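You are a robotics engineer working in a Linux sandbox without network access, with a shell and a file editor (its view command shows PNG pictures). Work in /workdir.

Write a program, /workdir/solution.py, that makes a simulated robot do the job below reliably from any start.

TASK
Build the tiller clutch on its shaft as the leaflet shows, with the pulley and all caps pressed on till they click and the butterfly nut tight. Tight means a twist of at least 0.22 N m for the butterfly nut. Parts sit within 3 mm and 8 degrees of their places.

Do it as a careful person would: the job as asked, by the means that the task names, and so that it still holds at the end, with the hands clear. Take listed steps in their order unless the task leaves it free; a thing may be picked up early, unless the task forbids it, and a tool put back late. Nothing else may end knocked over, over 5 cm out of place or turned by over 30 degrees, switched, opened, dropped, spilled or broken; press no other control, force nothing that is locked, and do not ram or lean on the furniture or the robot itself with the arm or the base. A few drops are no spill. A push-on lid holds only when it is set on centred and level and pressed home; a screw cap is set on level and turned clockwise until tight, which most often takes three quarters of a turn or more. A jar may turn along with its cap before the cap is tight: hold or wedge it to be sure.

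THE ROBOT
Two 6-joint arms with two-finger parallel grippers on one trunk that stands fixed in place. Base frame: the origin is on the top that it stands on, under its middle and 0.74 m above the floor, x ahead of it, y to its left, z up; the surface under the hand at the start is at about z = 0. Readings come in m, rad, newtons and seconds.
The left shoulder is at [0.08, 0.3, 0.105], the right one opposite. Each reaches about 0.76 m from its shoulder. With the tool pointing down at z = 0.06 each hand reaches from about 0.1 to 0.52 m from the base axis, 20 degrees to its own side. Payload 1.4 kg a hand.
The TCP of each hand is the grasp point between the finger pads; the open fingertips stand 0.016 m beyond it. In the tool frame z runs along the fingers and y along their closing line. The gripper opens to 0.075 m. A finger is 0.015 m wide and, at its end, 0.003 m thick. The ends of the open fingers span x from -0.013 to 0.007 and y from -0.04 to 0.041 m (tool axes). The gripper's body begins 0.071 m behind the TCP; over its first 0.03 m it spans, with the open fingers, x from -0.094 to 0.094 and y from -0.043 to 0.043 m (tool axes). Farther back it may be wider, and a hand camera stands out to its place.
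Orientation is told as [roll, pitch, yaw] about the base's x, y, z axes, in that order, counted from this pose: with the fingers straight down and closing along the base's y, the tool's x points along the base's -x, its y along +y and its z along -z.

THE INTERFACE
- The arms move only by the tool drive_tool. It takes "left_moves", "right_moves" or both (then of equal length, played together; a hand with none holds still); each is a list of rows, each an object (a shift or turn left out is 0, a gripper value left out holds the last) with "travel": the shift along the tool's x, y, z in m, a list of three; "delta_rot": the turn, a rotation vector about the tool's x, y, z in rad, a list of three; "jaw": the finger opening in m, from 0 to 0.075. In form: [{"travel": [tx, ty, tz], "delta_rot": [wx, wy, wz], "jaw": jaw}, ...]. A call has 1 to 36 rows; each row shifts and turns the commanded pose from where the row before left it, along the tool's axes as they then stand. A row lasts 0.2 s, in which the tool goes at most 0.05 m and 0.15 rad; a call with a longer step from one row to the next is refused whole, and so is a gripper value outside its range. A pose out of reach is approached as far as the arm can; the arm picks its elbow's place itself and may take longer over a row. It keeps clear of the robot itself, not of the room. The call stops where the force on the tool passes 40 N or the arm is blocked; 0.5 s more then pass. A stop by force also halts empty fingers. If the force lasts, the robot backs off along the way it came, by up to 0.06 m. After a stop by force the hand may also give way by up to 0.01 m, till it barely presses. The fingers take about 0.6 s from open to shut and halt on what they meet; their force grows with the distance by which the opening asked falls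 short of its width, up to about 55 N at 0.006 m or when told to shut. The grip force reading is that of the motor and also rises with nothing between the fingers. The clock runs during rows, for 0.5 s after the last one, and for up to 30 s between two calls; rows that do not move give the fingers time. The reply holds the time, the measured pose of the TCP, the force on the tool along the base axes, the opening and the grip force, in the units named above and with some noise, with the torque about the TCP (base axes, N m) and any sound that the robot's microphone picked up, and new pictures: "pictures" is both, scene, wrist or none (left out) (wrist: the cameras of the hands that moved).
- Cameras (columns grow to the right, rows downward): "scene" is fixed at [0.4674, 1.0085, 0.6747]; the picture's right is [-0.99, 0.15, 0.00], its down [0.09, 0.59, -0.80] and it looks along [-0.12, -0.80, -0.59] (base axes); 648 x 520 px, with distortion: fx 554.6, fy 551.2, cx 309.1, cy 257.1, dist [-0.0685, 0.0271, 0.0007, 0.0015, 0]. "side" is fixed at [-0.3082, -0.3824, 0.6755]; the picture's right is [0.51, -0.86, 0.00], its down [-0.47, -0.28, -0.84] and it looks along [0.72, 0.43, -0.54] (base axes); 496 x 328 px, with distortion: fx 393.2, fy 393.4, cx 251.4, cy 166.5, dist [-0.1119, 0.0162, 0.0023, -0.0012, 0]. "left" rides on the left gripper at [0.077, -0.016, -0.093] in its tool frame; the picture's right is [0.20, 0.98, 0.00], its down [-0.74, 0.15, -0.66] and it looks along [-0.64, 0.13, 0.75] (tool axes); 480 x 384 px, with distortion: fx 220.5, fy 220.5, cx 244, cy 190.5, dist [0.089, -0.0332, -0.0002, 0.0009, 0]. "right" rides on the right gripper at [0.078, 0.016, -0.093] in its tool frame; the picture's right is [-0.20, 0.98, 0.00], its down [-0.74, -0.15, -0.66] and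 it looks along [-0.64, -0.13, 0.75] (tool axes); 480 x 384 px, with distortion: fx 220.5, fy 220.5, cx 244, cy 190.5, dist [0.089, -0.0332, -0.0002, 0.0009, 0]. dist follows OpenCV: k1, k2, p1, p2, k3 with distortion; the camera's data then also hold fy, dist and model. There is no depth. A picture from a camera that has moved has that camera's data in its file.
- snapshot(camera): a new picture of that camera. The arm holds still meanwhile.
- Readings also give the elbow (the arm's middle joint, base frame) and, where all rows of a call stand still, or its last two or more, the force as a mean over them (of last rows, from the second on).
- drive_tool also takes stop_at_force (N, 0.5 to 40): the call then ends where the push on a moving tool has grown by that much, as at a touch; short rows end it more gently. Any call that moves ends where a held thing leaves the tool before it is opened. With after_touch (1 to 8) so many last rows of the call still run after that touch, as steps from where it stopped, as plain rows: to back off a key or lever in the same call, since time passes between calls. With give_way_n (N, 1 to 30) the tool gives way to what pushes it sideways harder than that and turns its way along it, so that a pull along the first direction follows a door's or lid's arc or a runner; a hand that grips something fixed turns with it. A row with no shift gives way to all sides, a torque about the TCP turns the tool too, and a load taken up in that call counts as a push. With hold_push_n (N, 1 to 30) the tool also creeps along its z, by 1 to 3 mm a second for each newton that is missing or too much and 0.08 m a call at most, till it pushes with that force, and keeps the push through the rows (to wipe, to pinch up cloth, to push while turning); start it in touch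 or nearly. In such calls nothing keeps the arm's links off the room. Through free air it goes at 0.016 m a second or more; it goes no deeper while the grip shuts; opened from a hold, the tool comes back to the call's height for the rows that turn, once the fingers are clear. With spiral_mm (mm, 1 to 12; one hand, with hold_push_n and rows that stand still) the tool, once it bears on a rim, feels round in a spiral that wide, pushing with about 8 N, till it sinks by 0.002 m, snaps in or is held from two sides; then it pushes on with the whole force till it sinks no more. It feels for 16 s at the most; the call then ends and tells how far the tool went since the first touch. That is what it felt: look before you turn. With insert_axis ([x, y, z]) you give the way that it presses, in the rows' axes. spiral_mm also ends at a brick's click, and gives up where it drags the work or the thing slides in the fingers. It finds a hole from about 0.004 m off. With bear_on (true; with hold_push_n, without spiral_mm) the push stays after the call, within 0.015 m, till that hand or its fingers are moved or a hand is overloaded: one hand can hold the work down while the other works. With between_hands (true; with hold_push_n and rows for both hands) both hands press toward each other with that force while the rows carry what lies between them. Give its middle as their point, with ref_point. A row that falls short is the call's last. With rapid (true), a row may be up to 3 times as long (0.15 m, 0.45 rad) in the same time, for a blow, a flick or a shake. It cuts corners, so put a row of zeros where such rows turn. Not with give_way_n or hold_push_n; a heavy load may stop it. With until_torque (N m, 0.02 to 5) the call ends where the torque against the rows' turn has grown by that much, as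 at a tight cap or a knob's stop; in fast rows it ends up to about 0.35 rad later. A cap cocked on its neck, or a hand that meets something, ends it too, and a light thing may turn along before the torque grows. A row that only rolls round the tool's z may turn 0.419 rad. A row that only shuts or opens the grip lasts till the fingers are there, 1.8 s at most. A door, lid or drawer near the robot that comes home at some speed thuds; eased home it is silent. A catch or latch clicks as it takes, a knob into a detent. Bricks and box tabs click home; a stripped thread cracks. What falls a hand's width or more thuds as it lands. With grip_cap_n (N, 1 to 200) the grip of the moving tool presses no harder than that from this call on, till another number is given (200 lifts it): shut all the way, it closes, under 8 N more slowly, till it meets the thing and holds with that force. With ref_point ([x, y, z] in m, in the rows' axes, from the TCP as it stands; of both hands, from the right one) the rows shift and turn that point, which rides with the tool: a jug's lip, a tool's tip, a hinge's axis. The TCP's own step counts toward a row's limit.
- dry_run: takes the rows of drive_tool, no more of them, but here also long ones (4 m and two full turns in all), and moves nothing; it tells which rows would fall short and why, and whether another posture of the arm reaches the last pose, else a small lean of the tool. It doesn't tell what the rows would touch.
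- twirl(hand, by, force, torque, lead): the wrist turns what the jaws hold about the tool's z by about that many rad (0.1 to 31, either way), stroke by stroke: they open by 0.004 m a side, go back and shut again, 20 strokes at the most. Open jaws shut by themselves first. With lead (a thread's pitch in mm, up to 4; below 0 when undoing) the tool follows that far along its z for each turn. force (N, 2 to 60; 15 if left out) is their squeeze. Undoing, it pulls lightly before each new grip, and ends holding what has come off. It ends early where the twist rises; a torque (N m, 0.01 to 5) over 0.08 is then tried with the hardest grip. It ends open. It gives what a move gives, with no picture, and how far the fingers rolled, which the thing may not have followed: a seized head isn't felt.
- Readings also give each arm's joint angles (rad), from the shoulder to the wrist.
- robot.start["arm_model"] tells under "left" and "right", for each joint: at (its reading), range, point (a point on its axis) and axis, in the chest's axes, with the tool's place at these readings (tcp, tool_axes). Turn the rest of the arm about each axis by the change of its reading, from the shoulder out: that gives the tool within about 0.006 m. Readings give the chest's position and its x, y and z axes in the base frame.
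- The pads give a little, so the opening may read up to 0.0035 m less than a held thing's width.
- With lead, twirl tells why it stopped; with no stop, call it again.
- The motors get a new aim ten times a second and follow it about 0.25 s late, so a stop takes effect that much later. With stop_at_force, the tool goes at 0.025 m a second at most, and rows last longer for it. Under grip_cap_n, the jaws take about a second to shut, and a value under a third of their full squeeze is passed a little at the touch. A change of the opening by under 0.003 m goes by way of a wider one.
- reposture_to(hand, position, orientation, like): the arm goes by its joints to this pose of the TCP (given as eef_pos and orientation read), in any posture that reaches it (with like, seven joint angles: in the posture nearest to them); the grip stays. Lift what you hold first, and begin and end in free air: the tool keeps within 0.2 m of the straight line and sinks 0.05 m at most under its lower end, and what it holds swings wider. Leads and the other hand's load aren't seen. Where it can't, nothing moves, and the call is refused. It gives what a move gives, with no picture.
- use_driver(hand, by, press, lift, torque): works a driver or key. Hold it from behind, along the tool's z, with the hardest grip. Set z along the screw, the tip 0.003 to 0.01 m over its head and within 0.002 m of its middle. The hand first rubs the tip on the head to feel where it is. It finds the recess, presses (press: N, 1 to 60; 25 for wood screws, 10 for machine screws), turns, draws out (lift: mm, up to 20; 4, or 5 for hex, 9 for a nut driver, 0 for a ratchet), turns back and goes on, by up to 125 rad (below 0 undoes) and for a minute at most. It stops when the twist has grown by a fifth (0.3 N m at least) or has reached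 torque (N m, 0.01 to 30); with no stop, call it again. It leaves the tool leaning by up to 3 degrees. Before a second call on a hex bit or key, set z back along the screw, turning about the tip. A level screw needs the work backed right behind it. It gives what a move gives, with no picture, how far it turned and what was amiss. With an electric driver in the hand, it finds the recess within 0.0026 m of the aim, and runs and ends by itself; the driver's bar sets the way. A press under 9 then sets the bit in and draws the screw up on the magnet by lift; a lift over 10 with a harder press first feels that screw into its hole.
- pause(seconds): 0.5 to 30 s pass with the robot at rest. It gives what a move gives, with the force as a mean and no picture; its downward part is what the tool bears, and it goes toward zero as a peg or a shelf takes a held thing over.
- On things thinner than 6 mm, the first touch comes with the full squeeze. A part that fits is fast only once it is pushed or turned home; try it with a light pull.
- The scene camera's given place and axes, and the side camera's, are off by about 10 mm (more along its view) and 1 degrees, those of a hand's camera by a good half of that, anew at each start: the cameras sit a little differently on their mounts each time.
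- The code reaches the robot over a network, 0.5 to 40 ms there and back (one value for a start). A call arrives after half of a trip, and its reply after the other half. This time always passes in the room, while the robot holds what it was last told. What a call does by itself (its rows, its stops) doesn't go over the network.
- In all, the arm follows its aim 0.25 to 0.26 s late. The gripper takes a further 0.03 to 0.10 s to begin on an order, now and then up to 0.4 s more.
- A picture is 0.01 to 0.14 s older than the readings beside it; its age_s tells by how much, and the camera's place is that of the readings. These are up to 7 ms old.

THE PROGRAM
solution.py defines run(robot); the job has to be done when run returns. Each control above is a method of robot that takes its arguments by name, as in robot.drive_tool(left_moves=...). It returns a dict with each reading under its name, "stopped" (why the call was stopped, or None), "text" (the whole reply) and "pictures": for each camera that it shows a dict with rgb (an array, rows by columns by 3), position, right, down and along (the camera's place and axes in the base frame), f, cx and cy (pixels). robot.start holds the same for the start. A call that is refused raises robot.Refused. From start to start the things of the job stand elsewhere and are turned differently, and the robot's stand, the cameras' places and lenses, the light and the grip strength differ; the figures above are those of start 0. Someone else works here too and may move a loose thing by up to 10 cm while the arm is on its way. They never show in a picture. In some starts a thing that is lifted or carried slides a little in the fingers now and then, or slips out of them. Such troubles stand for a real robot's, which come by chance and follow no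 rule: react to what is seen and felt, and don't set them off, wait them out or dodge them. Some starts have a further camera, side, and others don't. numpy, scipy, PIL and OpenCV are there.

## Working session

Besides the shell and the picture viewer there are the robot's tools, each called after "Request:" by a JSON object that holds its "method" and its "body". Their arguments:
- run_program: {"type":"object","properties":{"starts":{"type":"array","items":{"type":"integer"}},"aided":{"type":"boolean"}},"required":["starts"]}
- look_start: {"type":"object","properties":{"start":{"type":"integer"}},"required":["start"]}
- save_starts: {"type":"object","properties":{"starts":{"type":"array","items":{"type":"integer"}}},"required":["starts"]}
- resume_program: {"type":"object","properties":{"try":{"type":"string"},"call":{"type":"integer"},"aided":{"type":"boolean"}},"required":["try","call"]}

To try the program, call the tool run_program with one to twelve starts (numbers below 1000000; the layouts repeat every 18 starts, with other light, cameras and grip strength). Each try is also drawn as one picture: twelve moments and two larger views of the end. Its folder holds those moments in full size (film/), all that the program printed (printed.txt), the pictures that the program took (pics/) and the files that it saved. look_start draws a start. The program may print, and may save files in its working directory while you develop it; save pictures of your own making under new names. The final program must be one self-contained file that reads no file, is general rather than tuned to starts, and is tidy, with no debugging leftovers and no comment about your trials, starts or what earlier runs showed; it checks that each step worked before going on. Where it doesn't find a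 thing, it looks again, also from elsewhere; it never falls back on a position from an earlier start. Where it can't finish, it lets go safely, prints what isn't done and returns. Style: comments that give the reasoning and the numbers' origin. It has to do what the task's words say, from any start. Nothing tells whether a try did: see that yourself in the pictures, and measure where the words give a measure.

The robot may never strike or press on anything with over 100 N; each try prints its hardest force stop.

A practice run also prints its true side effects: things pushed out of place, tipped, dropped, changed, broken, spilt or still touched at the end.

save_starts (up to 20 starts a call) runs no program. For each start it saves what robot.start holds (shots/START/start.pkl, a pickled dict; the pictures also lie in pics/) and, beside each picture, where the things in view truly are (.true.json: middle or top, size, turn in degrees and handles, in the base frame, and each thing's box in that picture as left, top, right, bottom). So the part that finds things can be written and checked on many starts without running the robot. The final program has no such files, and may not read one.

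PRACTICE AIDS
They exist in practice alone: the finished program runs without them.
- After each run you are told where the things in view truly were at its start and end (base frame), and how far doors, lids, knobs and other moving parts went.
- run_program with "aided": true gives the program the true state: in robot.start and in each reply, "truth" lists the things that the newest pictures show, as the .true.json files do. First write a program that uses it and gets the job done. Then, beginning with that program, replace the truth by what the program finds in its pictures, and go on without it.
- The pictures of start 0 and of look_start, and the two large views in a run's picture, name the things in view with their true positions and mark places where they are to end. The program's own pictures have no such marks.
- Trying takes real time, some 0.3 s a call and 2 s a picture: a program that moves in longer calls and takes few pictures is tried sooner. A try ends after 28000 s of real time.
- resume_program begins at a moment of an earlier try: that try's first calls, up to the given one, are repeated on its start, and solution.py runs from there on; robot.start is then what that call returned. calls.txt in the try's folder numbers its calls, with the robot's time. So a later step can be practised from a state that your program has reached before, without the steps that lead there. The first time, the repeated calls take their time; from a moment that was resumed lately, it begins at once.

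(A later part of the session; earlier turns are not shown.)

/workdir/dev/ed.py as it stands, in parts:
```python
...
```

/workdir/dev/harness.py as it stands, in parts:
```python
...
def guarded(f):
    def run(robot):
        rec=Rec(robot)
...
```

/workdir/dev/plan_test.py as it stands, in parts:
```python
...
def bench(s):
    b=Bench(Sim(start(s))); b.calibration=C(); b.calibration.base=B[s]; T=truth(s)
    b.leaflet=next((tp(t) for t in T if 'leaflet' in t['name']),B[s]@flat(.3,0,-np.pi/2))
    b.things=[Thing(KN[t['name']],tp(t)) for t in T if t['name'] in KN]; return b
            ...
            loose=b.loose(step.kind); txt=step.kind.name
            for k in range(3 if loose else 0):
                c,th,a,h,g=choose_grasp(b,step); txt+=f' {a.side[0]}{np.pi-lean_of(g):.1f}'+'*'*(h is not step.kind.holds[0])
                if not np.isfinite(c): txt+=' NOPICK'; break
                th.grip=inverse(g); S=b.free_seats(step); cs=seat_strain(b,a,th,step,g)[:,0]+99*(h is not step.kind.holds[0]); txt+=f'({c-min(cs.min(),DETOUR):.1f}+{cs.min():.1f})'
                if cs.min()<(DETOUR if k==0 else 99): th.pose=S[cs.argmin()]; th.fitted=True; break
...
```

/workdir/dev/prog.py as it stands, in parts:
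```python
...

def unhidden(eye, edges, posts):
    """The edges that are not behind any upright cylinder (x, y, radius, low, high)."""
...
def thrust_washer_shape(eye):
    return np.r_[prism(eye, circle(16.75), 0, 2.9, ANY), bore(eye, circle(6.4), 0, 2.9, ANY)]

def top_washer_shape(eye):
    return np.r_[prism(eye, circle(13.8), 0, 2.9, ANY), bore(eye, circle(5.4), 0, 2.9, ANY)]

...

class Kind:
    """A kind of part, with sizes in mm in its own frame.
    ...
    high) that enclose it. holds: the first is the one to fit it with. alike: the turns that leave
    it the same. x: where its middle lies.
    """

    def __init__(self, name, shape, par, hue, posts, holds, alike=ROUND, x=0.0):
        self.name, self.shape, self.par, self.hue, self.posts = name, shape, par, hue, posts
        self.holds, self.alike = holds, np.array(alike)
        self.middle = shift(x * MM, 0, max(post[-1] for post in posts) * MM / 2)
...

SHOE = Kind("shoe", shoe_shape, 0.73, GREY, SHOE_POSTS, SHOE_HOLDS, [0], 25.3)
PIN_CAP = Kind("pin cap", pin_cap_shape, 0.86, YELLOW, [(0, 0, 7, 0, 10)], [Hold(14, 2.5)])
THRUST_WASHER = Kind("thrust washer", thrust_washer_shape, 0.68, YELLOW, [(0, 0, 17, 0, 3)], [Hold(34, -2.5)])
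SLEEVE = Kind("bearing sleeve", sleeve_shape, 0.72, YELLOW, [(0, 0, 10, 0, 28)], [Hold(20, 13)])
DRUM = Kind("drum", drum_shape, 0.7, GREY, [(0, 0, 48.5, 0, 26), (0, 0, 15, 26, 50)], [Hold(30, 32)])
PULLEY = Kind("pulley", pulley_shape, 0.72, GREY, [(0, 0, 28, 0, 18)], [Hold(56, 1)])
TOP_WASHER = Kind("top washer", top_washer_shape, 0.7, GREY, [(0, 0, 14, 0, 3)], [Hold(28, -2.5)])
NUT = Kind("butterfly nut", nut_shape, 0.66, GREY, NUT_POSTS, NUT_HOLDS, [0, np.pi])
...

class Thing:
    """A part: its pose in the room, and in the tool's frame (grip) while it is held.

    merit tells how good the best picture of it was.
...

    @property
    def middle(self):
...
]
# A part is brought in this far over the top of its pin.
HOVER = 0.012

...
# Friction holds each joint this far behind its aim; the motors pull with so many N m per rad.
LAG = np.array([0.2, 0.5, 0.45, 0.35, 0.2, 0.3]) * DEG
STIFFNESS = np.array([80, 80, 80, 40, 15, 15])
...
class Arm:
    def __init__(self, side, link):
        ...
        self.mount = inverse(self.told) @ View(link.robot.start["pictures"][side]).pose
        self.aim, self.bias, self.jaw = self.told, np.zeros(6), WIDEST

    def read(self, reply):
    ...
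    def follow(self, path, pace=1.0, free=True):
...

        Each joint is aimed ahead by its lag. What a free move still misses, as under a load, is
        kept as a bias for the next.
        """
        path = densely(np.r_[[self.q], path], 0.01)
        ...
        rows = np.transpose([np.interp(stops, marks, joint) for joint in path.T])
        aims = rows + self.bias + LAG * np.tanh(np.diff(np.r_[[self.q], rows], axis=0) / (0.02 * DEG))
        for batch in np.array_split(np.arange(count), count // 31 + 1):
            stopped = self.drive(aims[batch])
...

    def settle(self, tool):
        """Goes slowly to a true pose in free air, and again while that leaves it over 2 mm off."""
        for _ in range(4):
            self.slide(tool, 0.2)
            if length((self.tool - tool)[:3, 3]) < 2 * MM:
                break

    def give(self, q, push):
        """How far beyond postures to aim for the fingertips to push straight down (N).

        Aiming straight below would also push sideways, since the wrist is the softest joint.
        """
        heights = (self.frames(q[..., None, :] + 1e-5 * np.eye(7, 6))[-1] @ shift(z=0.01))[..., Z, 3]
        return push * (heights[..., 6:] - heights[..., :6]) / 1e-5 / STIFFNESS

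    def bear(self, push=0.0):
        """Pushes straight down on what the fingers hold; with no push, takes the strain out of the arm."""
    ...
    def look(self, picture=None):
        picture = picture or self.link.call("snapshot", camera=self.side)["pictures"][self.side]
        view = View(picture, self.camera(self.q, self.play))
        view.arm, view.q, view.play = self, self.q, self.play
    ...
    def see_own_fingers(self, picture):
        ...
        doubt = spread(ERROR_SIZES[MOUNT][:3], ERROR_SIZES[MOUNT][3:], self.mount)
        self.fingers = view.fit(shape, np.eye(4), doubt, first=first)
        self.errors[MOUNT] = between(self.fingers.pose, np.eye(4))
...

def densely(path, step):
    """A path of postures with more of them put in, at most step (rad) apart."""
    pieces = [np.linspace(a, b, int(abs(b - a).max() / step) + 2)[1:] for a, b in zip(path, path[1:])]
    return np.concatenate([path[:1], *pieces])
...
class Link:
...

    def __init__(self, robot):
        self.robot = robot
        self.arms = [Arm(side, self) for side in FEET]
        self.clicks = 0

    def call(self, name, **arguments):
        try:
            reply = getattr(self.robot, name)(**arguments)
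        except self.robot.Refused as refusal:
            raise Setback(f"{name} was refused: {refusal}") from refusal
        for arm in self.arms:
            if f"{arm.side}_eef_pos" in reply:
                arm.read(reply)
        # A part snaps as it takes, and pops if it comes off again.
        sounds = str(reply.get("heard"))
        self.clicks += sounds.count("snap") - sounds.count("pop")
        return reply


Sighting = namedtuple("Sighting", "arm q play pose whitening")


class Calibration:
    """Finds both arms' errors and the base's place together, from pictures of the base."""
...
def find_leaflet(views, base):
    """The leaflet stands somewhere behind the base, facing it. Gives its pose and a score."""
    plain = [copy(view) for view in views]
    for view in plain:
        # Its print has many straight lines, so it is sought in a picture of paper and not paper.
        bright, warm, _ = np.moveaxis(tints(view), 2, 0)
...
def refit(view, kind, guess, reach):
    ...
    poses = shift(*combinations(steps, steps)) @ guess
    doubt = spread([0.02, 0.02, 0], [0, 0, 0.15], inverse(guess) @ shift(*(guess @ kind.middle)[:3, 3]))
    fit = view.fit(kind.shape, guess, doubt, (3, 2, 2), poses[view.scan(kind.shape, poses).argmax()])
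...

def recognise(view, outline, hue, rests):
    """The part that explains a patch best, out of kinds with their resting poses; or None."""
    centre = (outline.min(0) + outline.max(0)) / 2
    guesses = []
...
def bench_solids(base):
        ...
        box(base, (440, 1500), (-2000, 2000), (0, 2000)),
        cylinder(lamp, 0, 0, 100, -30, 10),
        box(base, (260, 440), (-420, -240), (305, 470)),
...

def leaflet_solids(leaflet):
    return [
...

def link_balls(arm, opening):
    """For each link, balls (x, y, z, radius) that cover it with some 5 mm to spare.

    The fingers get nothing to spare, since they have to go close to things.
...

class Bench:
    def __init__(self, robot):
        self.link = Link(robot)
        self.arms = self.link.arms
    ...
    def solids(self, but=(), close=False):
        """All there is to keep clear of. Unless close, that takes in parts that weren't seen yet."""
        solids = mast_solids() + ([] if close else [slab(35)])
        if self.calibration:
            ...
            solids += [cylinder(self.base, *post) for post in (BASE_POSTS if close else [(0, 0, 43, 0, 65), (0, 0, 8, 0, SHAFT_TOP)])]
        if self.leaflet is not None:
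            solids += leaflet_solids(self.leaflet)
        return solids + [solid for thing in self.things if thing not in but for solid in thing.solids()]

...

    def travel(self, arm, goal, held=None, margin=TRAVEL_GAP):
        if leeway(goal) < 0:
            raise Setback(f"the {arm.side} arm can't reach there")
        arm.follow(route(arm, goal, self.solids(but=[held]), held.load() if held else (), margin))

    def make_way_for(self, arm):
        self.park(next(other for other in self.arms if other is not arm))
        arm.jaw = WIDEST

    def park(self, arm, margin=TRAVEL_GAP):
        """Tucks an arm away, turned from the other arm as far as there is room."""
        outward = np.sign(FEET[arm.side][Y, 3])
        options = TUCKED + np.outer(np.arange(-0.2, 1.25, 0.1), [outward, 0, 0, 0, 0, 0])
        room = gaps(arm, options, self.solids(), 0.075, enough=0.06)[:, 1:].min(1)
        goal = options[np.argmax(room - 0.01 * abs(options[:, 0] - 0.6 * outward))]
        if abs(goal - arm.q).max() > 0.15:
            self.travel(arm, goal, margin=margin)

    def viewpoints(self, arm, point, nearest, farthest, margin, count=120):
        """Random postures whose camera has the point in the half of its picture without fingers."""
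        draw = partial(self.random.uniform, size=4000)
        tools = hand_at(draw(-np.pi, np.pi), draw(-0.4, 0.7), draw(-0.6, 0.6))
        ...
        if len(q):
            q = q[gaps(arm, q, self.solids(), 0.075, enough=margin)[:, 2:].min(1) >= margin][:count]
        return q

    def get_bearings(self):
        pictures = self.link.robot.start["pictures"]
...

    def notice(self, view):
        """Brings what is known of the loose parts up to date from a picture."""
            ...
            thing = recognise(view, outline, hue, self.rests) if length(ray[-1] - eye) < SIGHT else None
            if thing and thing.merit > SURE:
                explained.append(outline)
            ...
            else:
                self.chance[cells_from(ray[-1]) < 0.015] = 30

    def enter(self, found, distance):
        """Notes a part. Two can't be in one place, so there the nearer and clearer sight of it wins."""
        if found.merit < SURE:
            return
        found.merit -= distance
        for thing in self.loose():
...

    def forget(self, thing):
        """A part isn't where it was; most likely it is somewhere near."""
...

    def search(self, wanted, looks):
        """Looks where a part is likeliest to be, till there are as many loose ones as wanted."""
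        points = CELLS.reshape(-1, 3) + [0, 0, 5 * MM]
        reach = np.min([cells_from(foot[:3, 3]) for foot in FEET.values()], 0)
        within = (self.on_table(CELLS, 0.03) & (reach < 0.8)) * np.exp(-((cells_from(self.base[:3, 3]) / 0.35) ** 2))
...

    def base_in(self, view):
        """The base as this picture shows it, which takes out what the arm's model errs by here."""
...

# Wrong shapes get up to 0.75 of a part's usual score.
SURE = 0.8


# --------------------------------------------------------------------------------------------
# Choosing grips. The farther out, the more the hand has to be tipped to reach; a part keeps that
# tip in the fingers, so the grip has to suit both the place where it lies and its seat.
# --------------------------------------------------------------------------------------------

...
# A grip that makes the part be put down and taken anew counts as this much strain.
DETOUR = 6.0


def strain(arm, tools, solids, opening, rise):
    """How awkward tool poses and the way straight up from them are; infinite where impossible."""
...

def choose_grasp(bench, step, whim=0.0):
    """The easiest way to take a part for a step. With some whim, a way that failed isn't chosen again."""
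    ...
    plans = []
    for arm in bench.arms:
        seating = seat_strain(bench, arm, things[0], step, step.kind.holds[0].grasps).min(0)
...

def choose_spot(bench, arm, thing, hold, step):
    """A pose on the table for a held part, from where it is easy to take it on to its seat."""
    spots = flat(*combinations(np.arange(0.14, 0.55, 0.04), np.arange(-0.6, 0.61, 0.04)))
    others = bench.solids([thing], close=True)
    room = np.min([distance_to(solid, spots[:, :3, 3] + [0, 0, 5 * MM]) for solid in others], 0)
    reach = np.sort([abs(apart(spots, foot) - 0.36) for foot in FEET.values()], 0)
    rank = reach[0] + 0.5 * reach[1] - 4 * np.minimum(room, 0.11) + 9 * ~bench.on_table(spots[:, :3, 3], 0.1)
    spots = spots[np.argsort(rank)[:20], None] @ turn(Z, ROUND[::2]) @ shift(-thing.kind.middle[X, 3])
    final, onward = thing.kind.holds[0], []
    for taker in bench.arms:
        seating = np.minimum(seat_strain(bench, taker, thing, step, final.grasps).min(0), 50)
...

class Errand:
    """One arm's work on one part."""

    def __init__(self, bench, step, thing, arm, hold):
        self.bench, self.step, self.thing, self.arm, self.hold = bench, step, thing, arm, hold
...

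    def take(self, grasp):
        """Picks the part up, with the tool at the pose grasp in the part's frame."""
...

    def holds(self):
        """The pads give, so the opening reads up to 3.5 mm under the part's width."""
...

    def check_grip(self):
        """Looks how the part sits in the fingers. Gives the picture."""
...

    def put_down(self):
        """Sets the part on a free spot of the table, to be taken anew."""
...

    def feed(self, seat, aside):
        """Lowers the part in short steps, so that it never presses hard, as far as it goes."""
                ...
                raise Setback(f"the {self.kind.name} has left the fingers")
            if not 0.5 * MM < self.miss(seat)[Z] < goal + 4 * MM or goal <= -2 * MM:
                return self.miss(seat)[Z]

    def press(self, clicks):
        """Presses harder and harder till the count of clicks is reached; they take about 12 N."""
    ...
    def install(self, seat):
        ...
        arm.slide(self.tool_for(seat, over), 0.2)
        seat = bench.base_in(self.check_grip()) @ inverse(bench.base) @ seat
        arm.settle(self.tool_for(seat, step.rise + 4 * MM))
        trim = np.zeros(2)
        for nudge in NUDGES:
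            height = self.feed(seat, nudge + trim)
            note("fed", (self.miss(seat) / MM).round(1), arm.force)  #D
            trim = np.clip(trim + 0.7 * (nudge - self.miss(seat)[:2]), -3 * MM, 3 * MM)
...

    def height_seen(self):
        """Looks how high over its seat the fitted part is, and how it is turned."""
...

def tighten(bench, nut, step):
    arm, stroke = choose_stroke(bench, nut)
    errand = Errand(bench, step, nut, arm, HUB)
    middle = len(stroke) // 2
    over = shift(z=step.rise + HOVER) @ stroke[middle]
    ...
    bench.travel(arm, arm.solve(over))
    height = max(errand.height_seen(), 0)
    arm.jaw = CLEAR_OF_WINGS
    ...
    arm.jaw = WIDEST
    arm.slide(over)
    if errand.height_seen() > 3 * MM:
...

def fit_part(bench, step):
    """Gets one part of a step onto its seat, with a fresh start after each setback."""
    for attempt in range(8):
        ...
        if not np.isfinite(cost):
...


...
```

```bash
cd /workdir/dev && cat > e1.py <<'E'
from ed import *
# shapes
sub('25','''    return np.r_[prism(eye, circle(16.75), 0, 2.9, ANY), bore(eye, circle(6.4), 0, 2.9, ANY)]''','''    return np.r_[prism(eye, circle(16.6), 0, 2.9, ANY), bore(eye, circle(6.5), 0, 2.9, ANY)]''')
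sub('25','''    return np.r_[prism(eye, circle(13.8), 0, 2.9, ANY), bore(eye, circle(5.4), 0, 2.9, ANY)]''','''    rim = loop(circle(13.5), 2.9, ANY)
    return np.r_[prism(eye, circle(13.55), 0, 2.9, ANY, gap=4), rim, bore(eye, circle(5.6), 0, 2.9, ANY)]''')
sub('20','''def unhidden(eye, edges, posts):''','''def posts_in(frame, pose, posts):
    """Upright cylinders that stand in a pose's frame, told in another frame and a little wider."""
    posts = np.array(posts, float)
    x, y, low = (carry(inverse(frame) @ pose, posts[:, [0, 1, 3]] * MM) / MM).T
    return list(zip(x, y, posts[:, 2] + 1.5, low, low + posts[:, 4] - posts[:, 3]))


def unhidden(eye, edges, posts):''')
# kinds
sub('27','''    it the same. x: where its middle lies.
''','''    it the same. x: where its middle lies. weight: in N, where it is enough to bend the arm.
''')
sub('27','alike=ROUND, x=0.0):','alike=ROUND, x=0.0, weight=0.0):')
sub('27','self.holds, self.alike = holds, np.array(alike)','self.holds, self.alike, self.weight = holds, np.array(alike), weight')
sub('27','SHOE_HOLDS, [0], 25.3)','SHOE_HOLDS, [0], 25.3, 0.9)')
sub('27','[Hold(30, 32)])','[Hold(30, 32)], weight=3.3)')
sub('27','[Hold(28, -2.5)]','[Hold(27, -2.5)]')
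sub('27','[Hold(34, -2.5)]','[Hold(33.5, -2.5)]')
# arm
sub('40','LAG = np.array([0.2, 0.5, 0.45, 0.35, 0.2, 0.3]) * DEG','LAG = np.array([0.25, 0.65, 0.5, 0.3, 0.3, 0.35]) * DEG')
sub('40','''        self.aim, self.bias, self.jaw = self.told, np.zeros(6), WIDEST
''','''        self.aim, self.jaw = self.told, WIDEST
        self.bias, self.burden = np.zeros(6), 0.0
        self.fingers = Fit(np.eye(4), None, np.zeros((6, 6)), 0.0, 0)
''')
sub('40','''        Each joint is aimed ahead by its lag. What a free move still misses, as under a load, is
        kept as a bias for the next.
''','''        Each joint is aimed ahead by its lag and by what the burden (N) bends it. Half of what a
        free move still misses is kept as a bias for the next.
''')
sub('40','''        aims = rows + self.bias + LAG * np.tanh(np.diff(np.r_[[self.q], rows], axis=0) / (0.02 * DEG))
''','''        lag = LAG * np.tanh(np.diff(np.r_[[self.q], rows], axis=0) / (0.02 * DEG))
        aims = rows + lag + self.bias + self.give(rows, -self.burden)
''')
span('40','    def settle(','    def give(','''    def settle(self, tool):
        """Goes slowly to a true pose in free air, and again while sticking joints leave it over 2 mm off.

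        Gives how far off it is. The bias that builds up against a sticking joint is not kept.
        """
        biases = []
        for _ in range(5):
            self.slide(tool, 0.2)
            biases.append(self.bias)
            off = length((self.tool - tool)[:3, 3])
            if off < 2 * MM:
                break
        self.bias = biases[0]
        return off

''')
sub('40','''        picture = picture or self.link.call("snapshot", camera=self.side)["pictures"][self.side]
        view = View(picture, self.camera(self.q, self.play))''','''        view = View(picture or self.link.snapshot(self.side), self.camera(self.q, self.play))''')
span('40','        self.fingers = view.fit(shape','\n\ndef densely','''        fit = view.fit(shape, np.eye(4), doubt, first=first)
        if fit.score > 0.5:
            self.fingers, self.errors[MOUNT] = fit, between(fit.pose, np.eye(4))
''')
sub('40','''        return reply


Sighting''','''        return reply

    def snapshot(self, camera):
        return self.call("snapshot", camera=camera)["pictures"][camera]


Sighting''')
sub('60','cylinder(lamp, 0, 0, 100, -30, 10)','cylinder(lamp, 0, 0, 100, -30, 65)')
span('55','    doubt = spread([0.02, 0.02, 0], [0, 0, 0.15]','\n\ndef recognise','''    # The camera's height is known to a millimetre or two, so the fit may leave the table by that.
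    level = inverse(guess) @ shift(*(guess @ kind.middle)[:3, 3])
    doubt = spread([0.02, 0.02, 1 * MM], [0.004, 0.004, 0.15], level)
    fit = view.fit(kind.shape, guess, doubt, (3, 2, 2), poses[view.scan(kind.shape, poses).argmax()])
    x, y, *_, yaw = between(guess @ level, fit.pose @ level)
    shown = min(1, fit.count / min(len(view.edges(kind.shape, fit.pose)), 150))
    return Thing(kind, guess @ level @ flat(x, y, yaw) @ inverse(level), fit.score * shown / kind.par)
''')
E
python3 e1.py && cat > t45.py <<'E'
from plan_test import *
for s in map(int,sys.argv[1:]):
    st=start(s); b=Bench(Sim(st)); P=st['pictures']; o=[]
    for a in b.arms: a.see_own_fingers(P[a.side]); o.append(round(float(a.fingers.score),2))
    views={n:View(p) for n,p in P.items() if n not in FEET}; fits={n:find_base(v,DEG) for n,v in views.items()}; B0=B[s%18]
    o+=[f'{n} {f.score:.2f} {apart(f.pose,B0)*1000:.0f}/{between(B0,f.pose)[5]/DEG:.0f}' if f else n+' none' for n,f in fits.items()]
    fits={n:f for n,f in fits.items() if f and f.score>.4}; best=max(fits.values(),key=lambda f:f.score).pose; base=flat(*best[:2,3],yaw_of(best))
    for n,f in fits.items():
        v=views[n]; v.pose=base@inverse(v.fit(base_shape,base,spread(.01,.6*DEG,inverse(base)@v.pose),first=f.pose).pose)@v.pose
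    lf,sc=find_leaflet([views[n] for n in fits],base); T=[tp(t) for t in truth(s) if 'leaflet' in t['name']]
    print(s,s%18,*o,'| leaflet',round(sc,2),T and (between(inverse(B0)@T[0],inverse(base)@lf)*K6)[[0,1,5]].round(),flush=True)
E
python3 t45.py $(seq 900 909) > o1.txt & sleep 3; python3 t45.py $(seq 910 919) > o2.txt; wait; cat o1.txt o2.txt
```

```text
900 0 0.93 0.92 scene 0.64 9/0 side 0.67 26/1 | leaflet 0.48 [16. 11. -0.]
901 1 0.88 0.89 scene 0.70 22/-2 side 0.73 25/0 | leaflet 0.42 [27. 14.  0.]
902 2 0.86 0.87 scene 0.76 43/1 side 0.24 273/-8 | leaflet 0.3 [19. -6. -0.]
903 3 0.92 0.87 scene 0.66 25/1 side 0.79 35/1 | leaflet 0.58 [31. 24. -0.]
904 4 0.91 0.88 scene 0.69 30/1 side 0.59 22/1 | leaflet 0.35 [ 14. -13.  -0.]
905 5 0.92 0.88 scene 0.65 21/0 side 0.69 21/-1 | leaflet 0.54 [-12. -14.   0.]
906 6 0.92 0.92 scene 0.76 38/0 side 0.70 5/-0 | leaflet 0.36 [-7. -6. -1.]
907 7 0.87 0.8 scene 0.74 5/-0 side 0.37 310/-4 | leaflet 0.28 [ 2. -6. -0.]
908 8 0.83 0.93 scene 0.75 16/1 side 0.71 9/-0 | leaflet 0.42 [ 3.  7. -1.]
909 9 0.89 0.84 scene 0.67 27/0 side 0.65 40/0 | leaflet 0.54 [ -8. -27.  -1.]
910 10 0.94 0.91 scene 0.72 44/-1 side 0.76 43/-1 | leaflet 0.48 [-41.  24.   1.]
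911 11 0.91 0.9 scene 0.63 22/-0 side 0.27 410/85 | leaflet 0.27 [15.  0. -0.]
912 12 0.62 0.92 scene 0.73 37/0 side 0.60 15/1 | leaflet 0.43 [13.  9. -0.]
913 13 0.91 0.92 scene 0.66 52/1 side 0.74 47/1 | leaflet 0.57 []
914 14 0.89 0.78 scene 0.70 6/1 side 0.67 5/1 | leaflet 0.56 [18.  1. -1.]
915 15 0.73 0.92 scene 0.75 40/-1 side 0.67 26/1 | leaflet 0.46 [-16.  16.  -1.]
916 16 0.86 0.92 scene 0.78 13/1 side 0.30 276/24 | leaflet 0.29 [-2. 10. -0.]
917 17 0.9 0.93 scene 0.69 25/-0 side 0.67 20/1 | leaflet 0.5 [-5. 10.  0.]
918 0 0.9 0.92 scene 0.74 37/0 side 0.23 153/-131 | leaflet 0.22 [ 2. 24.  0.]
919 1 0.86 0.82 scene 0.68 41/0 side 0.81 22/0 | leaflet 0.37 [27. 13.  0.]
```

```bash
cd /workdir/dev && cat ds.py | head -30; cat > t46.py <<'E'
from t19 import *
from ds import dataset
for s in (901,903,910): print([t['centre'] for t in truth(s) if 'leaflet' in t['name']],[t['centre'] for t in truth(s%18) if 'leaflet' in t['name']])
for d in sorted(glob.glob('/workdir/runs/033_*')):
    s=int(d[-2:]); b,V,T=dataset(s,33,cks(d)[0]); L=log(33,s); tl=[tp(t) for r in L[:60] for t in r.get('truth',[]) if 'leaflet' in t['name']][0]; t0=time.time()
    o=[(between(tl,b.leaflet)*K6)[[0,1,5]].round()]
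    for vs in (V[:8],V[:16]):
        lf,sc=find_leaflet(vs,b.base); o+=[(between(tl,lf)*K6)[[0,1,5]].round(),round(sc,2)]
    print(s,len(V),*o,round(time.time()-t0),flush=True)
E
python3 t46.py
```

```text
from plan_test import *
CK={36:66,37:60,38:56,40:57,42:56,44:57,46:60,50:58,51:57,52:58}
def dataset(s,run=26,ck=None):
    """yields views with both arms set to the state of that moment, using the final calibration"""
    b=restore(None,f'{run:03d}_start{s}',ck or CK[s]); L=log(run,s); T={}
    for r in L:
        for t in r.get('truth',[]): T[t['name'],tuple(t['centre'])]=t
    def gen():
        for a in b.arms: a.q=None; a.play=np.zeros(6)
        for r in L:
            for a in b.arms:
                if a.side+'_eef_pos' in r: a.read(r)
            if r['name']=='snapshot' and r['args']['camera'] in FEET:
                a=[a for a in b.arms if a.side==r['args']['camera']][0]; v=a.look(r['pictures'][a.side]); v.n=r['n']; v.truth=r.get('truth',[]); yield v
    return b,gen(),list(T.values())
if __name__=='__main__':
    ims=[]
    for s,ks in ((36,(3,12)),(42,(5,20)),(51,(9,18))):
        b,V,T=dataset(s); V=list(V); print(s,len(V),len(T))
        for k in ks:
            v=V[k]; t=tints(v); m=np.uint8(t[...,1]>.1); im=v.rgb.copy(); cv2.drawContours(im,cv2.findContours(m,cv2.RETR_LIST,cv2.CHAIN_APPROX_NONE)[0],-1,(255,0,255),1); ims.append(im[::-1,::-1])
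    grid(ims,3)
    for n in (16,17,18,19,20):
        for r in log(n):
            if r.get('heard'): print(n,r['name'],repr(r['heard']),extra(r))
[[0.386, 0.331, 0.133]] [[0.386, 0.331, 0.133]]
[[0.676, -0.132, 0.133]] [[0.676, -0.132, 0.133]]
[[0.668, -0.197, 0.133]] [[0.668, -0.197, 0.133]]Traceback (most recent call last):
  File "/workdir/dev/t46.py", line 7, in <module>
    for vs in (V[:8],V[:16]):
               ~^^^^
TypeError: 'generator' object is not subscriptable
```

```bash
cd /workdir/dev && sed -i 's/L=log(33,s); tl/V=list(__import__("itertools").islice(V,16)); L=log(33,s); tl/' t46.py && python3 t46.py | tail -12
```

```text
54 16 [20. 13. -1.] [ 0. -2.  0.] 1.29 [ 1. -3.  1.] 2.27 4
56 16 [ -1. -20.  -1.] [-2. -4. -0.] 0.59 [ 0. -3. -0.] 1.7 4
57 16 [-9.  0.  1.] [ 0. -0. -1.] 1.18 [ 0. -0. -0.] 2.6 4
58 16 [  9. -20.   1.] [ 0. -3. -1.] 1.19 [ 0. -4. -0.] 2.51 4
59 16 [-15.  -4.   0.] [-0. -3. -1.] 1.06 [ 1. -3. -0.] 1.96 4
60 16 [32.  4. -3.] [-1. -2. -1.] 1.26 [-2. -3. -1.] 2.56 4
61 16 [-28.   3.   1.] [-1. -3. -1.] 0.78 [-1. -2. -1.] 1.92 4
63 16 [10. 43. -0.] [-4. -3. -1.] 0.67 [-1. -1. -1.] 2.14 4
66 16 [ 14. -11.  -1.] [-4.  3. -0.] 0.35 [-2.  2. -0.] 1.42 4
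67 16 [ 3.  9. -1.] [-1. -3. -1.] 0.84 [-1. -4. -1.] 1.75 4
69 16 [-11. -16.  -0.] [-5. -0. -1.] 0.56 [-4. -0. -1.] 1.31 4
71 16 [ 33. -22.  -1.] [-3.  2. -1.] 0.57 [-3.  1. -1.] 1.55 4
```

```bash
cd /workdir/dev && cat > e2.py <<'E'
from ed import *
sub('27','''class Kind:''','''class Pull(Hold):
    """A way to draw in a part that lies too far out to be picked up.

    A hand that is laid low and rolled onto its side reaches 7 cm farther, but can only pinch
    askew. Its lower fingertip rests at the height z; with no width it hooks or presses there.
    """

    def __init__(self, width, z=0):
        pitch, roll = combinations(np.arange(42, 76, 3) * DEG, np.arange(-75, 76, 5) * DEG)
        tools = hand_at(0, pitch) @ turn(Z, roll) @ shift(-FINGER_FRONT * MM, 0, -11 * MM)
        lowest = carry(tools, finger_corners(width * MM).reshape(-1, 3))[..., Z].min(1)
        self.width, self.grasps = width * MM, shift(z=z * MM - lowest) @ tools

    def opening(self, spare):
        return self.width and self.width + 1.5 * spare


class Kind:''')
sub('27','''

class Thing:''','''PULLS = {
    SHOE: Pull(0, 9), PIN_CAP: Pull(14), SLEEVE: Pull(20), DRUM: Pull(30, 27),
    PULLEY: Pull(0, 9), NUT: Pull(30), THREAD_CAP: Pull(15),
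}


class Thing:''')
sub('28','''# A part is brought in this far over the top of its pin.
HOVER = 0.012''','''# A part is brought in this far over the top of its pin, which allows for a slide in the fingers.
HOVER = 0.018''')
sub('50','''Gives its pose and a score."""''','''Gives its pose and a score.

    Each picture that shows all of the sheet adds about 0.3 to the score.
    """''')
span('60','def leaflet_solids','\n\ndef link_balls','''def leaflet_solids(leaflet, spare):
    """The sheet and its foot, with so many mm to spare."""
    sides = (-210 - spare, 210 + spare)
    return [
        box(leaflet @ SHEET, sides, (-3, SHEET_HEIGHT + 3), (-8 - 0.7 * spare, 0.7 * spare)),
        box(leaflet, sides, (-97, 97), (0, 8)),
    ]
''')
span('70','    def __init__(self, robot):','    @property','''    def __init__(self, robot):
        self.link = Link(robot)
        self.arms = self.link.arms
        # The arms that have got to the base; the lamp or the leaflet may shut one in.
        self.workers = []
        self.random = np.random.default_rng(1)
        self.calibration, self.leaflet = None, []
        self.things = []
        self.rests = {kind: rests_of(kind) for kind in (SHOE, PIN_CAP, SLEEVE, DRUM, PULLEY, NUT, THREAD_CAP, BOARD)}
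        self.sure = SURE
        # For each cell of the map: how likely a part is to be there, and how often it was looked at.
        self.chance, self.looks = np.ones(CELLS.shape[:2]), np.zeros(CELLS.shape[:2])

''')
sub('70','''        solids = mast_solids() + ([] if close else [slab(35)])''','''        solids = mast_solids() + self.leaflet + ([] if close else [slab(35)])''')
sub('70','''        if self.leaflet is not None:
            solids += leaflet_solids(self.leaflet)
''','')
span('70','    def travel(','    def viewpoints(','''    def travel(self, arm, goal, held=None, margin=TRAVEL_GAP):
        if leeway(goal) < 0 or gaps(arm, goal, [], arm.opening).min() < -3 * MM:
            raise Setback(f"the {arm.side} arm can't get there")
        arm.follow(route(arm, goal, self.solids(but=[held]), held.load() if held else (), margin))

    def make_way_for(self, arm):
        try:
            self.park(next(other for other in self.arms if other is not arm))
        except Setback as setback:
            print(f"{setback}; the {arm.side} arm goes round it")

    def park(self, arm, margin=TRAVEL_GAP, swing=0.6):
        """Tucks an arm away, turned from the other arm by about swing if there is room."""
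        swings = np.arange(-0.2, 1.25, 0.1)
        options = TUCKED + np.outer(swings, [np.sign(FEET[arm.side][Y, 3]), 0, 0, 0, 0, 0])
        room = gaps(arm, options, self.solids(), WIDEST, enough=0.06)[:, 1:].min(1)
        goal = options[np.argmax(room - 0.01 * abs(swings - swing))]
        if abs(goal - arm.q).max() > 0.15:
            self.travel(arm, goal, margin=margin)

''')
sub('70','q = q[gaps(arm, q, self.solids(), 0.075, enough=margin)','q = q[gaps(arm, q, self.solids(), WIDEST, enough=margin)')
span('70','    def get_bearings(','    def notice(','''    def locate_base(self):
        """Finds the base to some centimetres. Gives the views that show it, each with its fit."""
        pictures = self.link.robot.start["pictures"]
        for swing in (0.6, -0.2, 1.2, 0.2):
            fixed = [View(picture) for name, picture in pictures.items() if name not in FEET]
            for views, aim in ((fixed, 1 * DEG), ([arm.look(pictures[arm.side]) for arm in self.arms], 4 * DEG)):
                found = [(view, fit) for view in views if (fit := find_base(view, aim)) and fit.score > 0.42]
                if found:
                    base = max((fit for _, fit in found), key=lambda fit: fit.score).pose
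                    self.calibration = Calibration(self.arms, base)
                    return [(view, fit) for view, fit in found if apart(fit.pose, base) < 0.1]
            for arm in self.arms:
                self.park(arm, 0.035, swing)
            pictures = {name: self.link.snapshot(name) for name in pictures}
        raise Setback("the clutch's base is nowhere to be seen")

    def get_bearings(self):
        """From rough places in the first pictures to exact ones, and to arms whose errors are known."""
        for arm in self.arms:
            arm.see_own_fingers(self.link.robot.start["pictures"][arm.side])
        overviews, close_views = [], []
        for view, fit in self.locate_base():
            doubt = spread(0.01, 0.6 * DEG, inverse(self.base) @ view.pose)
            view.pose = self.base @ inverse(view.fit(base_shape, self.base, doubt, first=fit.pose).pose) @ view.pose
            overviews.append(view)
        self.leaflet = leaflet_solids(find_leaflet(overviews, self.base)[0], 35)
        for view in overviews:
            self.notice(view)
        for arm in self.arms:
            self.park(arm, 0.035)
        for arm in sorted(self.arms, key=lambda arm: apart(FEET[arm.side], self.base)):
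            self.make_way_for(arm)
            views = self.calibrate(arm)
            close_views += views
            if len(views) >= 6:
                self.workers.append(arm)
                leaflet, score = find_leaflet(close_views, self.base)
                if score > 0.3:
                    self.leaflet = leaflet_solids(leaflet, 5)
                for view in views:
                    self.notice(view)
        if not self.workers:
            raise Setback("neither hand's camera gets a good sight of the base")

    def calibrate(self, arm, count=8):
        """Looks at the base from the postures about which the least is known. Gives the good views."""
        views, tries = [], 0
        while len(views) < count and tries < 4 + 2 * len(views):
            tries += 1
            sure = len(views) >= 2
            q = self.viewpoints(arm, self.base[:3, 3] + [0, 0, 0.035], 0.19, 0.45, 0.03 if sure else 0.05)
            if not len(q):
                continue
            try:
                self.travel(arm, q[self.calibration.news(arm, q).argmax()], margin=TRAVEL_GAP if sure else 0.035)
            except Setback as setback:
                print(setback)
                continue
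            picture = self.link.snapshot(arm.side)
            if not arm.fingers.score:
                arm.see_own_fingers(picture)
            view = arm.look(picture)
            fit = seek_base(view, self.base, 4 * self.calibration.doubt_in(view) + spread(3 * MM, 0.5 * DEG))
            if fit.score > 0.42 and fit.count > 250:
                self.calibration.add(view, fit)
                views.append(view)
        for view in views:
            view.pose = arm.camera(view.q, view.play)
        return views

''')
sub('70','if thing and thing.merit > SURE:','if thing and thing.merit > self.sure:')
sub('70','''        if found.merit < SURE:
            return
''','''        if found.merit < self.sure:
            return
''')
sub('70','''                self.chance[cells_from(ray[-1]) < 0.015] = 30
''','''                self.chance[cells_from(ray[-1]) < 0.015] = CLUE
''')
sub('70','''            else:
                self.chance[cells_from(ray[-1]) < 0.015] = CLUE
''','''            elif all(distance_to(solid, ray).min() > 5 * MM for known in self.loose() for solid in known.solids()):
                self.chance[cells_from(ray[-1]) < 0.015] = CLUE
''')
span('70','    def forget(','    def search(','''    def forget(self, thing, way=()):
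        """A part isn't where it was; most likely it is near there, or near the way that it was carried."""
        self.things.remove(thing)
        distance = np.min([cells_from(pose[:3, 3]) for pose in [thing.middle, *way]], 0)
        self.chance += 0.02 + 3 * np.exp(-((distance / 0.12) ** 2))
        self.chance[cells_from(thing.middle[:3, 3]) < 0.015] = CLUE
        self.looks[:] = 0

    def look_at(self, point):
        """A look from close by and from 60 degrees up, where shapes show best, by the nearer arm if it can."""
        for arm in sorted(self.workers, key=lambda arm: length(FEET[arm.side][:3, 3] - point)):
            self.make_way_for(arm)
            q = self.viewpoints(arm, point, 0.23, SIGHT, TRAVEL_GAP)
            if len(q):
                sight = arm.camera(q)[:, :3, 3] - point
                self.travel(arm, q[np.argmin(length(sight) + 0.4 * abs(unit(sight)[:, Z] - 0.86) + 0.03 * length(q - arm.q))])
                arm.set_jaw(WIDEST)
                return self.notice(arm.look())

''')
span('70','''    def base_in(''',None,'''    def find(self, kind):
        """Makes sure that a loose part of a kind is known, taking a poorer sight of it if need be."""
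        for self.sure in (SURE, 0.85 * SURE):
            self.search({kind: 1}, 12)
            self.looks[:] = 0
        self.sure = SURE
        if not self.loose(kind):
            raise Setback(f"no {kind.name} is to be seen")

    def base_in(self, view):
        """The base as this picture shows it, which takes out what the arm's model errs by here."""
        posts = [post for thing in self.things for post in posts_in(self.base, thing.pose, thing.kind.posts)]
        fit = view.fit(partial(base_shape, posts=posts), self.base, 4 * self.calibration.doubt_in(view), (3, 2, 2))
        note("base", view, partial(base_shape, posts=posts), self.base, fit)  #D
        return fit.pose if fit.score > 0.4 else self.base
''')
sub('70','''

class Bench:''','''
# Wrong shapes get up to 0.75 of a part's usual score.
SURE = 0.8
# A place where something showed is this much likelier to hold a part than one not seen at all.
CLUE = 30


class Bench:''')
sub('70','reach = np.min([cells_from(foot[:3, 3]) for foot in FEET.values()], 0)','reach = np.min([cells_from(FEET[arm.side][:3, 3]) for arm in self.workers], 0)')
# planning
sub('80','''DETOUR = 6.0
''','''DETOUR = 6.0
# Beyond this distance from an arm's foot a part may have to be pulled in, and by so much.
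FAR_OUT, PULL_LENGTH = 0.62, 0.1
''')
span('80','def choose_grasp','\n\ndef choose_spot','''def choose_grasp(bench, step, failures=()):
    """The easiest way to take a part for a step.

    With each failure of an arm it is liked less, and chance has more of a say in the choice.
    """
    things, turns = bench.loose(step.kind), turn(Z, step.kind.alike)[:, None]
    plans = []

    def consider(thing, arm, hold, grasps, cost):
        cost = cost + failures.count(arm) + 0.4 * len(failures) * bench.random.uniform(size=cost.shape)
        plans.append(Plan(cost.min(), thing, arm, hold, grasps.reshape(-1, 4, 4)[cost.argmin()]))

    for arm in bench.workers:
        seating = seat_strain(bench, arm, things[0], step, step.kind.holds[0].grasps).min(0)
        for thing in things:
            for hold, onward in zip(step.kind.holds, (np.minimum(seating, DETOUR), DETOUR)):
                grasps = turns @ hold.grasps
                consider(thing, arm, hold, grasps, table_strain(bench, arm, thing, hold, thing.pose @ grasps) + onward)
            if step.kind in PULLS and apart(thing.middle, FEET[arm.side]) > FAR_OUT:
                hold, inward = PULLS[step.kind], pull_toward(arm, thing)
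                headings = np.arctan2(-inward[Y, 3], -inward[X, 3]) + np.arange(-30, 31, 10) * DEG
                tools = flat(*thing.middle[:2, 3], headings)[:, None] @ hold.grasps
                cost = table_strain(bench, arm, thing, hold, np.array([tools, inward @ tools])).max(0)
                consider(thing, arm, hold, inverse(thing.pose) @ tools, cost + DETOUR * (1 + 2 * abs(tools[..., Z, Y])))
    return min(plans, key=lambda plan: plan.strain)


def pull_toward(arm, thing):
    return shift(*PULL_LENGTH * unit((FEET[arm.side] - thing.middle)[:2, 3]))
''')
sub('80','''    reach = np.sort([abs(apart(spots, foot) - 0.36) for foot in FEET.values()], 0)
    rank = reach[0] + 0.5 * reach[1] - 4 * np.minimum(room, 0.11) + 9 * ~bench.on_table(spots[:, :3, 3], 0.1)
''','''    unseen = np.array([np.minimum(bench.chance[cells_from(spot[:3, 3]) < 0.06], 1).mean() for spot in spots])
    reach = np.sort([abs(apart(spots, FEET[worker.side]) - 0.36) for worker in bench.workers], 0)
    rank = reach[0] + 0.5 * reach[-1] - 4 * np.minimum(room, 0.11) + 0.5 * unseen + 9 * ~bench.on_table(spots[:, :3, 3], 0.1)
''')
sub('80','for taker in bench.arms:','for taker in bench.workers:')
# handling
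span('85','    def take(','    def holds(','''    def reach_for(self, grasp):
        """Brings the open hand close over the pose grasp in the part's frame. Gives that pose in the room."""
        bench, arm, thing = self.bench, self.arm, self.thing
        bench.make_way_for(arm)
        arm.set_jaw(self.hold.opening(SPARE))
        bench.travel(arm, arm.solve(shift(z=APPROACH) @ thing.pose @ grasp))
        self.confirm()
        tool = thing.pose @ grasp
        if not np.isfinite(table_strain(bench, arm, thing, self.hold, tool)):
            raise Setback(f"the {self.kind.name} needs another grip than it seemed")
        arm.settle(shift(z=0.022) @ tool)
        return tool

    def take(self, grasp):
        arm, thing = self.arm, self.thing
        tool = self.reach_for(grasp)
        if arm.settle(tool) > 4 * MM:
            raise Setback(f"the {arm.side} hand doesn't get down to the {self.kind.name}")
        arm.set_jaw(0, grip_cap_n=200)
        note("closed", (between(tool, arm.tool)[:3] / MM).round(1), arm.opening)  #D
        if not self.holds():
            self.let_go(thing.pose, APPROACH)
            self.bench.forget(thing)
            raise Setback(f"the fingers didn't get the {self.kind.name}")
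        # The fingers centre what they close on.
        thing.grip = shift(y=-between(arm.tool, tool)[Y]) @ inverse(arm.tool) @ thing.pose
        arm.burden = self.kind.weight
        arm.slide(shift(z=APPROACH) @ tool)
        self.check_grip(5, 2)

    def pull_in(self, grasp):
        """Drags the part over the table toward the arm; 2 N keep the fingertip down."""
        arm, thing = self.arm, self.thing
        tool, inward = self.reach_for(grasp), pull_toward(arm, thing)
        arm.burden = -2
        arm.slide(tool, 0.1, free=False)
        arm.set_jaw(0, grip_cap_n=4)
        note("pinched", (between(tool, arm.tool)[:3] / MM).round(1), arm.opening, arm.force)  #D
        arm.slide(inward @ tool, 0.3, free=False)
        note("pulled", (between(inward @ tool, arm.tool)[:3] / MM).round(1), arm.opening, arm.force)  #D
        thing.merit = 0
        self.let_go(inward @ thing.pose, APPROACH)

''')
span('85','    def check_grip(','    def put_down(','''    def fit_grip(self, view, ahead, down, tip=0.0):
        """Seeks the held part so far ahead or back and down (mm), and tipped so far between the pads.

        Gives the merit of the fit and the grip that it shows, but for any tip.
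        """
        guess, tool = self.arm.tool @ self.thing.grip, inverse(self.thing.grip)
        pads = shift(*(tool @ shift(z=0.01))[:3, 3]) @ turn(Z, yaw_of(tool))
        shaft = posts_in(guess, self.bench.base, SHAFT)

        def shape(eye):
            return unhidden(eye, (self.kind.shape if self.kind is NUT else self.kind.outline)(eye), shaft)

        x, z, angle = combinations(np.arange(-ahead, ahead + 1), np.arange(-down, min(down, 2) + 1), np.arange(-tip, tip + 0.01, 0.1))
        poses = guess @ pads @ shift(x * MM, 0, z * MM) @ turn(Y, angle) @ inverse(pads)
        doubt = spread(np.array([1 + ahead / 3, 0.35, 0.7 + down / 3]) * MM, [0.005, 0.005 + tip / 2, 0.015], pads)
        fit = view.fit(shape, guess, doubt, (3, 2, 2), poses[view.scan(shape, poses).argmax()])
        note("wide" if tip else "grip", view, shape, guess, fit)  #D
        x, y, z, _, _, yaw = between(guess @ pads, fit.pose @ pads)
        return fit.score / self.kind.par, self.thing.grip @ pads @ flat(x, y, yaw, z) @ inverse(pads)

    def check_grip(self, ahead=0, down=0):
        """Looks how the part sits in the fingers, and whether it has slid. Gives the picture."""
        thing = self.thing
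        if not self.holds():
            raise Setback(f"the {self.kind.name} has slipped")
        view = self.arm.look()
        merit, grip = self.fit_grip(view, ahead, down)
        wide_merit, wide_grip = self.fit_grip(view, 9, 18, 0.3)
        if wide_merit > max(merit + 0.2, 0.62) and length((wide_grip - thing.grip)[:3, 3]) > 3.5 * MM:
            thing.grip = wide_grip
            raise Setback(f"the {self.kind.name} has slid in the fingers")
        if merit > 0.6:
            thing.grip = grip
        thing.pose = self.arm.tool @ thing.grip
        return view

    def let_go(self, pose, rise):
        self.arm.burden = 0
        self.arm.bear()
        self.arm.set_jaw(self.hold.opening(SPARE / 2))
        self.thing.pose, self.thing.grip = pose, None
        self.arm.slide(shift(z=rise) @ self.arm.tool)

''')
span('85','    def feed(','    def press(','''    def regain(self, seat):
        """A part that has slipped out over its seat may have dropped onto it, so the fingers feel for it there."""
        if not self.holds():
            self.arm.set_jaw(self.hold.opening(SPARE / 2))
            self.arm.slide(self.tool_for(seat, self.step.slack - 3.5 * MM), 0.2, free=False)
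            self.arm.set_jaw(0)
        if not self.holds():
            self.arm.set_jaw(self.hold.opening(SPARE / 2))
            raise Setback(f"the {self.kind.name} has slipped out of the fingers")

    def feed(self, seat, aside=(0, 0)):
        """Lowers the part in short steps, so that it never presses hard, as far as it goes."""
        while True:
            goal = max(self.miss(seat)[Z] - 0.01, -2 * MM)
            self.arm.slide(shift(*aside) @ self.tool_for(seat, goal), 0.15, free=False)
            if not 0.5 * MM < self.miss(seat)[Z] < goal + 4 * MM or goal <= -2 * MM:
                return self.miss(seat)[Z]

''')
sub('85','''            self.arm.slide(self.tool_for(seat, self.step.slack - 3.5 * MM), 0.2, free=False)
''','''            self.feed(shift(z=self.step.slack - 2.5 * MM) @ seat)
''')
sub('85','''        seat = bench.base_in(self.check_grip()) @ inverse(bench.base) @ seat
        arm.settle(self.tool_for(seat, step.rise + 4 * MM))
        trim = np.zeros(2)
        for nudge in NUDGES:
            height = self.feed(seat, nudge + trim)
''','''        if arm.opening > EMPTY:
            seat = bench.base_in(self.check_grip()) @ inverse(bench.base) @ seat
            arm.settle(self.tool_for(seat, step.rise + 4 * MM))
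        trim = np.zeros(2)
        for nudge in NUDGES:
            self.regain(seat)
            height = self.feed(seat, nudge + trim)
            if not self.holds():
                continue
''')
sub('85','''            if not 0.5 * MM < self.miss(seat)[Z] < goal + 4 * MM or goal <= -2 * MM:
                return self.miss(seat)[Z]''','''            height = self.miss(seat)[Z]
            if not 0.5 * MM < height < goal + 4 * MM or goal <= -2 * MM or self.arm.opening < self.hold.width - 4 * MM:
                return height''')
sub('85','''* MM


class Errand''','''* MM
# Fingers that have closed to less than this hold nothing.
EMPTY = 1.5 * MM


class Errand''')
span('85','    def height_seen(',None,'''    def back_off(self):
        arm, thing = self.arm, self.thing
        arm.bear()
        clear = SHAFT_TOP * MM + HOVER if apart(arm.tool, self.bench.base) < 0.07 else APPROACH
        rise = clear - (arm.tool @ (FINGERTIPS if thing.grip is None else thing.grip))[Z, 3]
        if rise > 0:
            arm.slide(shift(z=rise) @ arm.tool, free=False)

    def recover(self):
        """After a setback: gets the hand clear, and the part back on the table or off the list."""
        arm, thing = self.arm, self.thing
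        for remedy in (self.back_off, self.put_down, self.put_down, self.set_down_here):
            if thing.grip is not None and (arm.opening < EMPTY or arm.jaw):
                self.bench.forget(thing, line(thing.pose, arm.tool @ thing.grip))
                thing.grip = None
            if thing.grip is None:
                arm.burden = 0
            if thing.grip is not None or remedy == self.back_off:
                try:
                    remedy()
                except Setback as setback:
                    print(setback)

    def set_down_here(self):
        """The last resort: lowers the part onto whatever is below it."""
        pose = self.arm.tool @ self.thing.grip
        self.feed(shift(z=-pose[Z, 3]) @ pose)
        self.bench.forget(self.thing, [pose])
        self.let_go(pose, APPROACH)
''')
sub('87','for arm in bench.arms:','for arm in bench.workers:')
sub('87','''def tighten(bench, nut, step):
    arm, stroke = choose_stroke(bench, nut)
    errand = Errand(bench, step, nut, arm, HUB)
''','''def nut_height(bench, arm, nut):
    """Looks how high over its seat the nut is, and notes how its wings stand."""
    arm.set_jaw(WIDEST)
    view = arm.look()
    seat = bench.base_in(view) @ inverse(bench.base) @ nut.pose
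    doubt = spread([0.4 * MM, 0.4 * MM, 2 * MM], [0.01, 0.01, 0.05])
    fits = []
    for yaw in np.arange(0, np.pi, 10 * DEG):
        poses = seat @ flat(0, 0, yaw, np.arange(-3, 12) * MM)
        fits.append(view.fit(NUT.outline, poses[view.scan(NUT.outline, poses).argmax()], doubt, (2, 2)))
    fit = max(fits, key=lambda fit: fit.score)
    note("verify", view, NUT.outline, seat, fit)  #D
    nut.pose = nut.pose @ turn(Z, yaw_of(inverse(seat) @ fit.pose))
    return (fit.pose - seat)[Z, 3]


def tighten(bench, nut, step):
    arm, stroke = choose_stroke(bench, nut)
''')
sub('87','errand.height_seen()','nut_height(bench, arm, nut)',0)
sub('87','''    arm.jaw = WIDEST
    arm.slide(over)''','''    arm.slide(over)''')
span('90','def fit_part','def run(','''def fit_part(bench, step):
    """Gets one part of a step onto its seat, with a fresh start after each setback or detour."""
    failures = []
    for attempt in range(ATTEMPTS):
        bench.find(step.kind)
        cost, thing, arm, hold, grasp = choose_grasp(bench, step, failures)
        note("plan", step.kind.name, arm.side, round(cost, 1), round(np.pi - lean_of(grasp), 1), thing.pose[:2, 3].round(3))  #D
        if not np.isfinite(cost):
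            raise Setback(f"the {step.kind.name} lies where no hand gets at it")
        errand = Errand(bench, step, thing, arm, hold)
        try:
            if isinstance(hold, Pull):
                errand.pull_in(grasp)
                continue
            errand.take(grasp)
            costs = seat_strain(bench, arm, thing, step, inverse(thing.grip))
            if hold is not step.kind.holds[0] or costs.min() > DETOUR + 2 * attempt:
                errand.put_down()
            else:
                errand.install(bench.free_seats(step)[costs.argmin()])
        except Setback as setback:
            print(setback)
            failures.append(arm)
            errand.recover()
        if thing.fitted:
            return thing
    raise Setback(f"the {step.kind.name} didn't go on in {ATTEMPTS} attempts")


''')
sub('90','''---


def fit_part''','''---

ATTEMPTS = 12


def fit_part''')
E
python3 e2.py && python3 - <<'E'
import re
s=open('/workdir/dev/plan_test.py').read()
s=s.replace("b.leaflet=next((tp(t) for t in T if 'leaflet' in t['name']),B[s]@flat(.3,0,-np.pi/2))","b.leaflet=leaflet_solids(next((tp(t) for t in T if 'leaflet' in t['name']),B[s]@flat(.3,0,-np.pi/2)),5); b.workers=b.arms[:1] if s==0 else b.arms; b.chance*=0")
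s=s.replace("                th.grip=inverse(g)","                if isinstance(h,Pull): txt+=f' PULL {c:.1f} tilt {np.arcsin((th.pose@g)[2,1])/DEG:.0f} q {a.solve(th.pose@g)} >'; th.pose=pull_toward(a,th)@th.pose; continue\n                th.grip=inverse(g)").replace("range(3 if","range(4 if")
open('/workdir/dev/plan_test.py','w').write(s)
s=open('/workdir/dev/harness.py').read()
s=s.replace("    return b\n","    if run<'039':\n        b.leaflet=leaflet_solids(b.leaflet,5); b.workers=b.arms; b.sure=SURE\n        for a in b.arms: a.burden=0\n    return b\n",1)
open('/workdir/dev/harness.py','w').write(s)
E
python3 plan_test.py 0 1 2 3 4 5 6 7 8 > o1.txt & sleep 2; python3 plan_test.py 9 10 11 12 13 14 15 16 17 > o2.txt; wait; cat o1.txt o2.txt
```

```text
0 5 shoe l0.4*(1.4+inf)>4> l0.1(1.0+2.0)
1 31 bearing sleeve l1.1* PULL 18.6 tilt -43 q [-0.42  1.27  0.6   0.17 -0.33 -1.05] > l0.8(2.4+2.6)
2 28 shoe l0.1*(0.9+inf)>4> r0.0(1.1+2.2)
3 13 shoe l0.0*(1.0+inf)>4> r0.1(1.1+1.7) | shoe l0.2(1.0+inf)>5> r0.4(1.2+2.8)
4 22 shoe l0.6 NOPICK FAIL
5 10 
6 16 
7 19 
8 15 shoe r0.0(0.9+inf)>6> r0.7(2.1+2.9) | pulley r1.0* PULL 18.9 tilt -47 q [ 0.43  1.19  0.66  0.34 -0.48 -1.39] > r0.7(2.5+2.6) | butterfly nut l0.3*(1.4+inf)>4> l0.5(1.4+2.0)
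9 11 
10 14 shoe l0.4(1.4+inf)>4> r0.1(1.0+1.9)
11 18 shoe l0.2*(1.1+inf)>4> l0.1(1.1+1.9)
12 22 shoe l0.0*(1.0+inf)>5> l0.3(1.0+2.5) | thread cap l1.2* PULL 19.3 tilt -48 q [-0.39  1.25  0.71  0.   -0.14 -1.02] > l0.8(2.6+2.9)
13 8 
14 15 shoe r0.0*(1.0+inf)>4> r0.1(1.1+2.0)
15 26 thread cap r1.2* PULL 22.5 tilt 58 q [0.32 1.39 0.48 0.03 0.14 1.19] > r0.8* PULL 11.1 tilt 7 q [ 0.33  1.1   0.71  0.45 -0.01  0.17] > r0.5(1.6+2.1)
16 17 
17 15 
```

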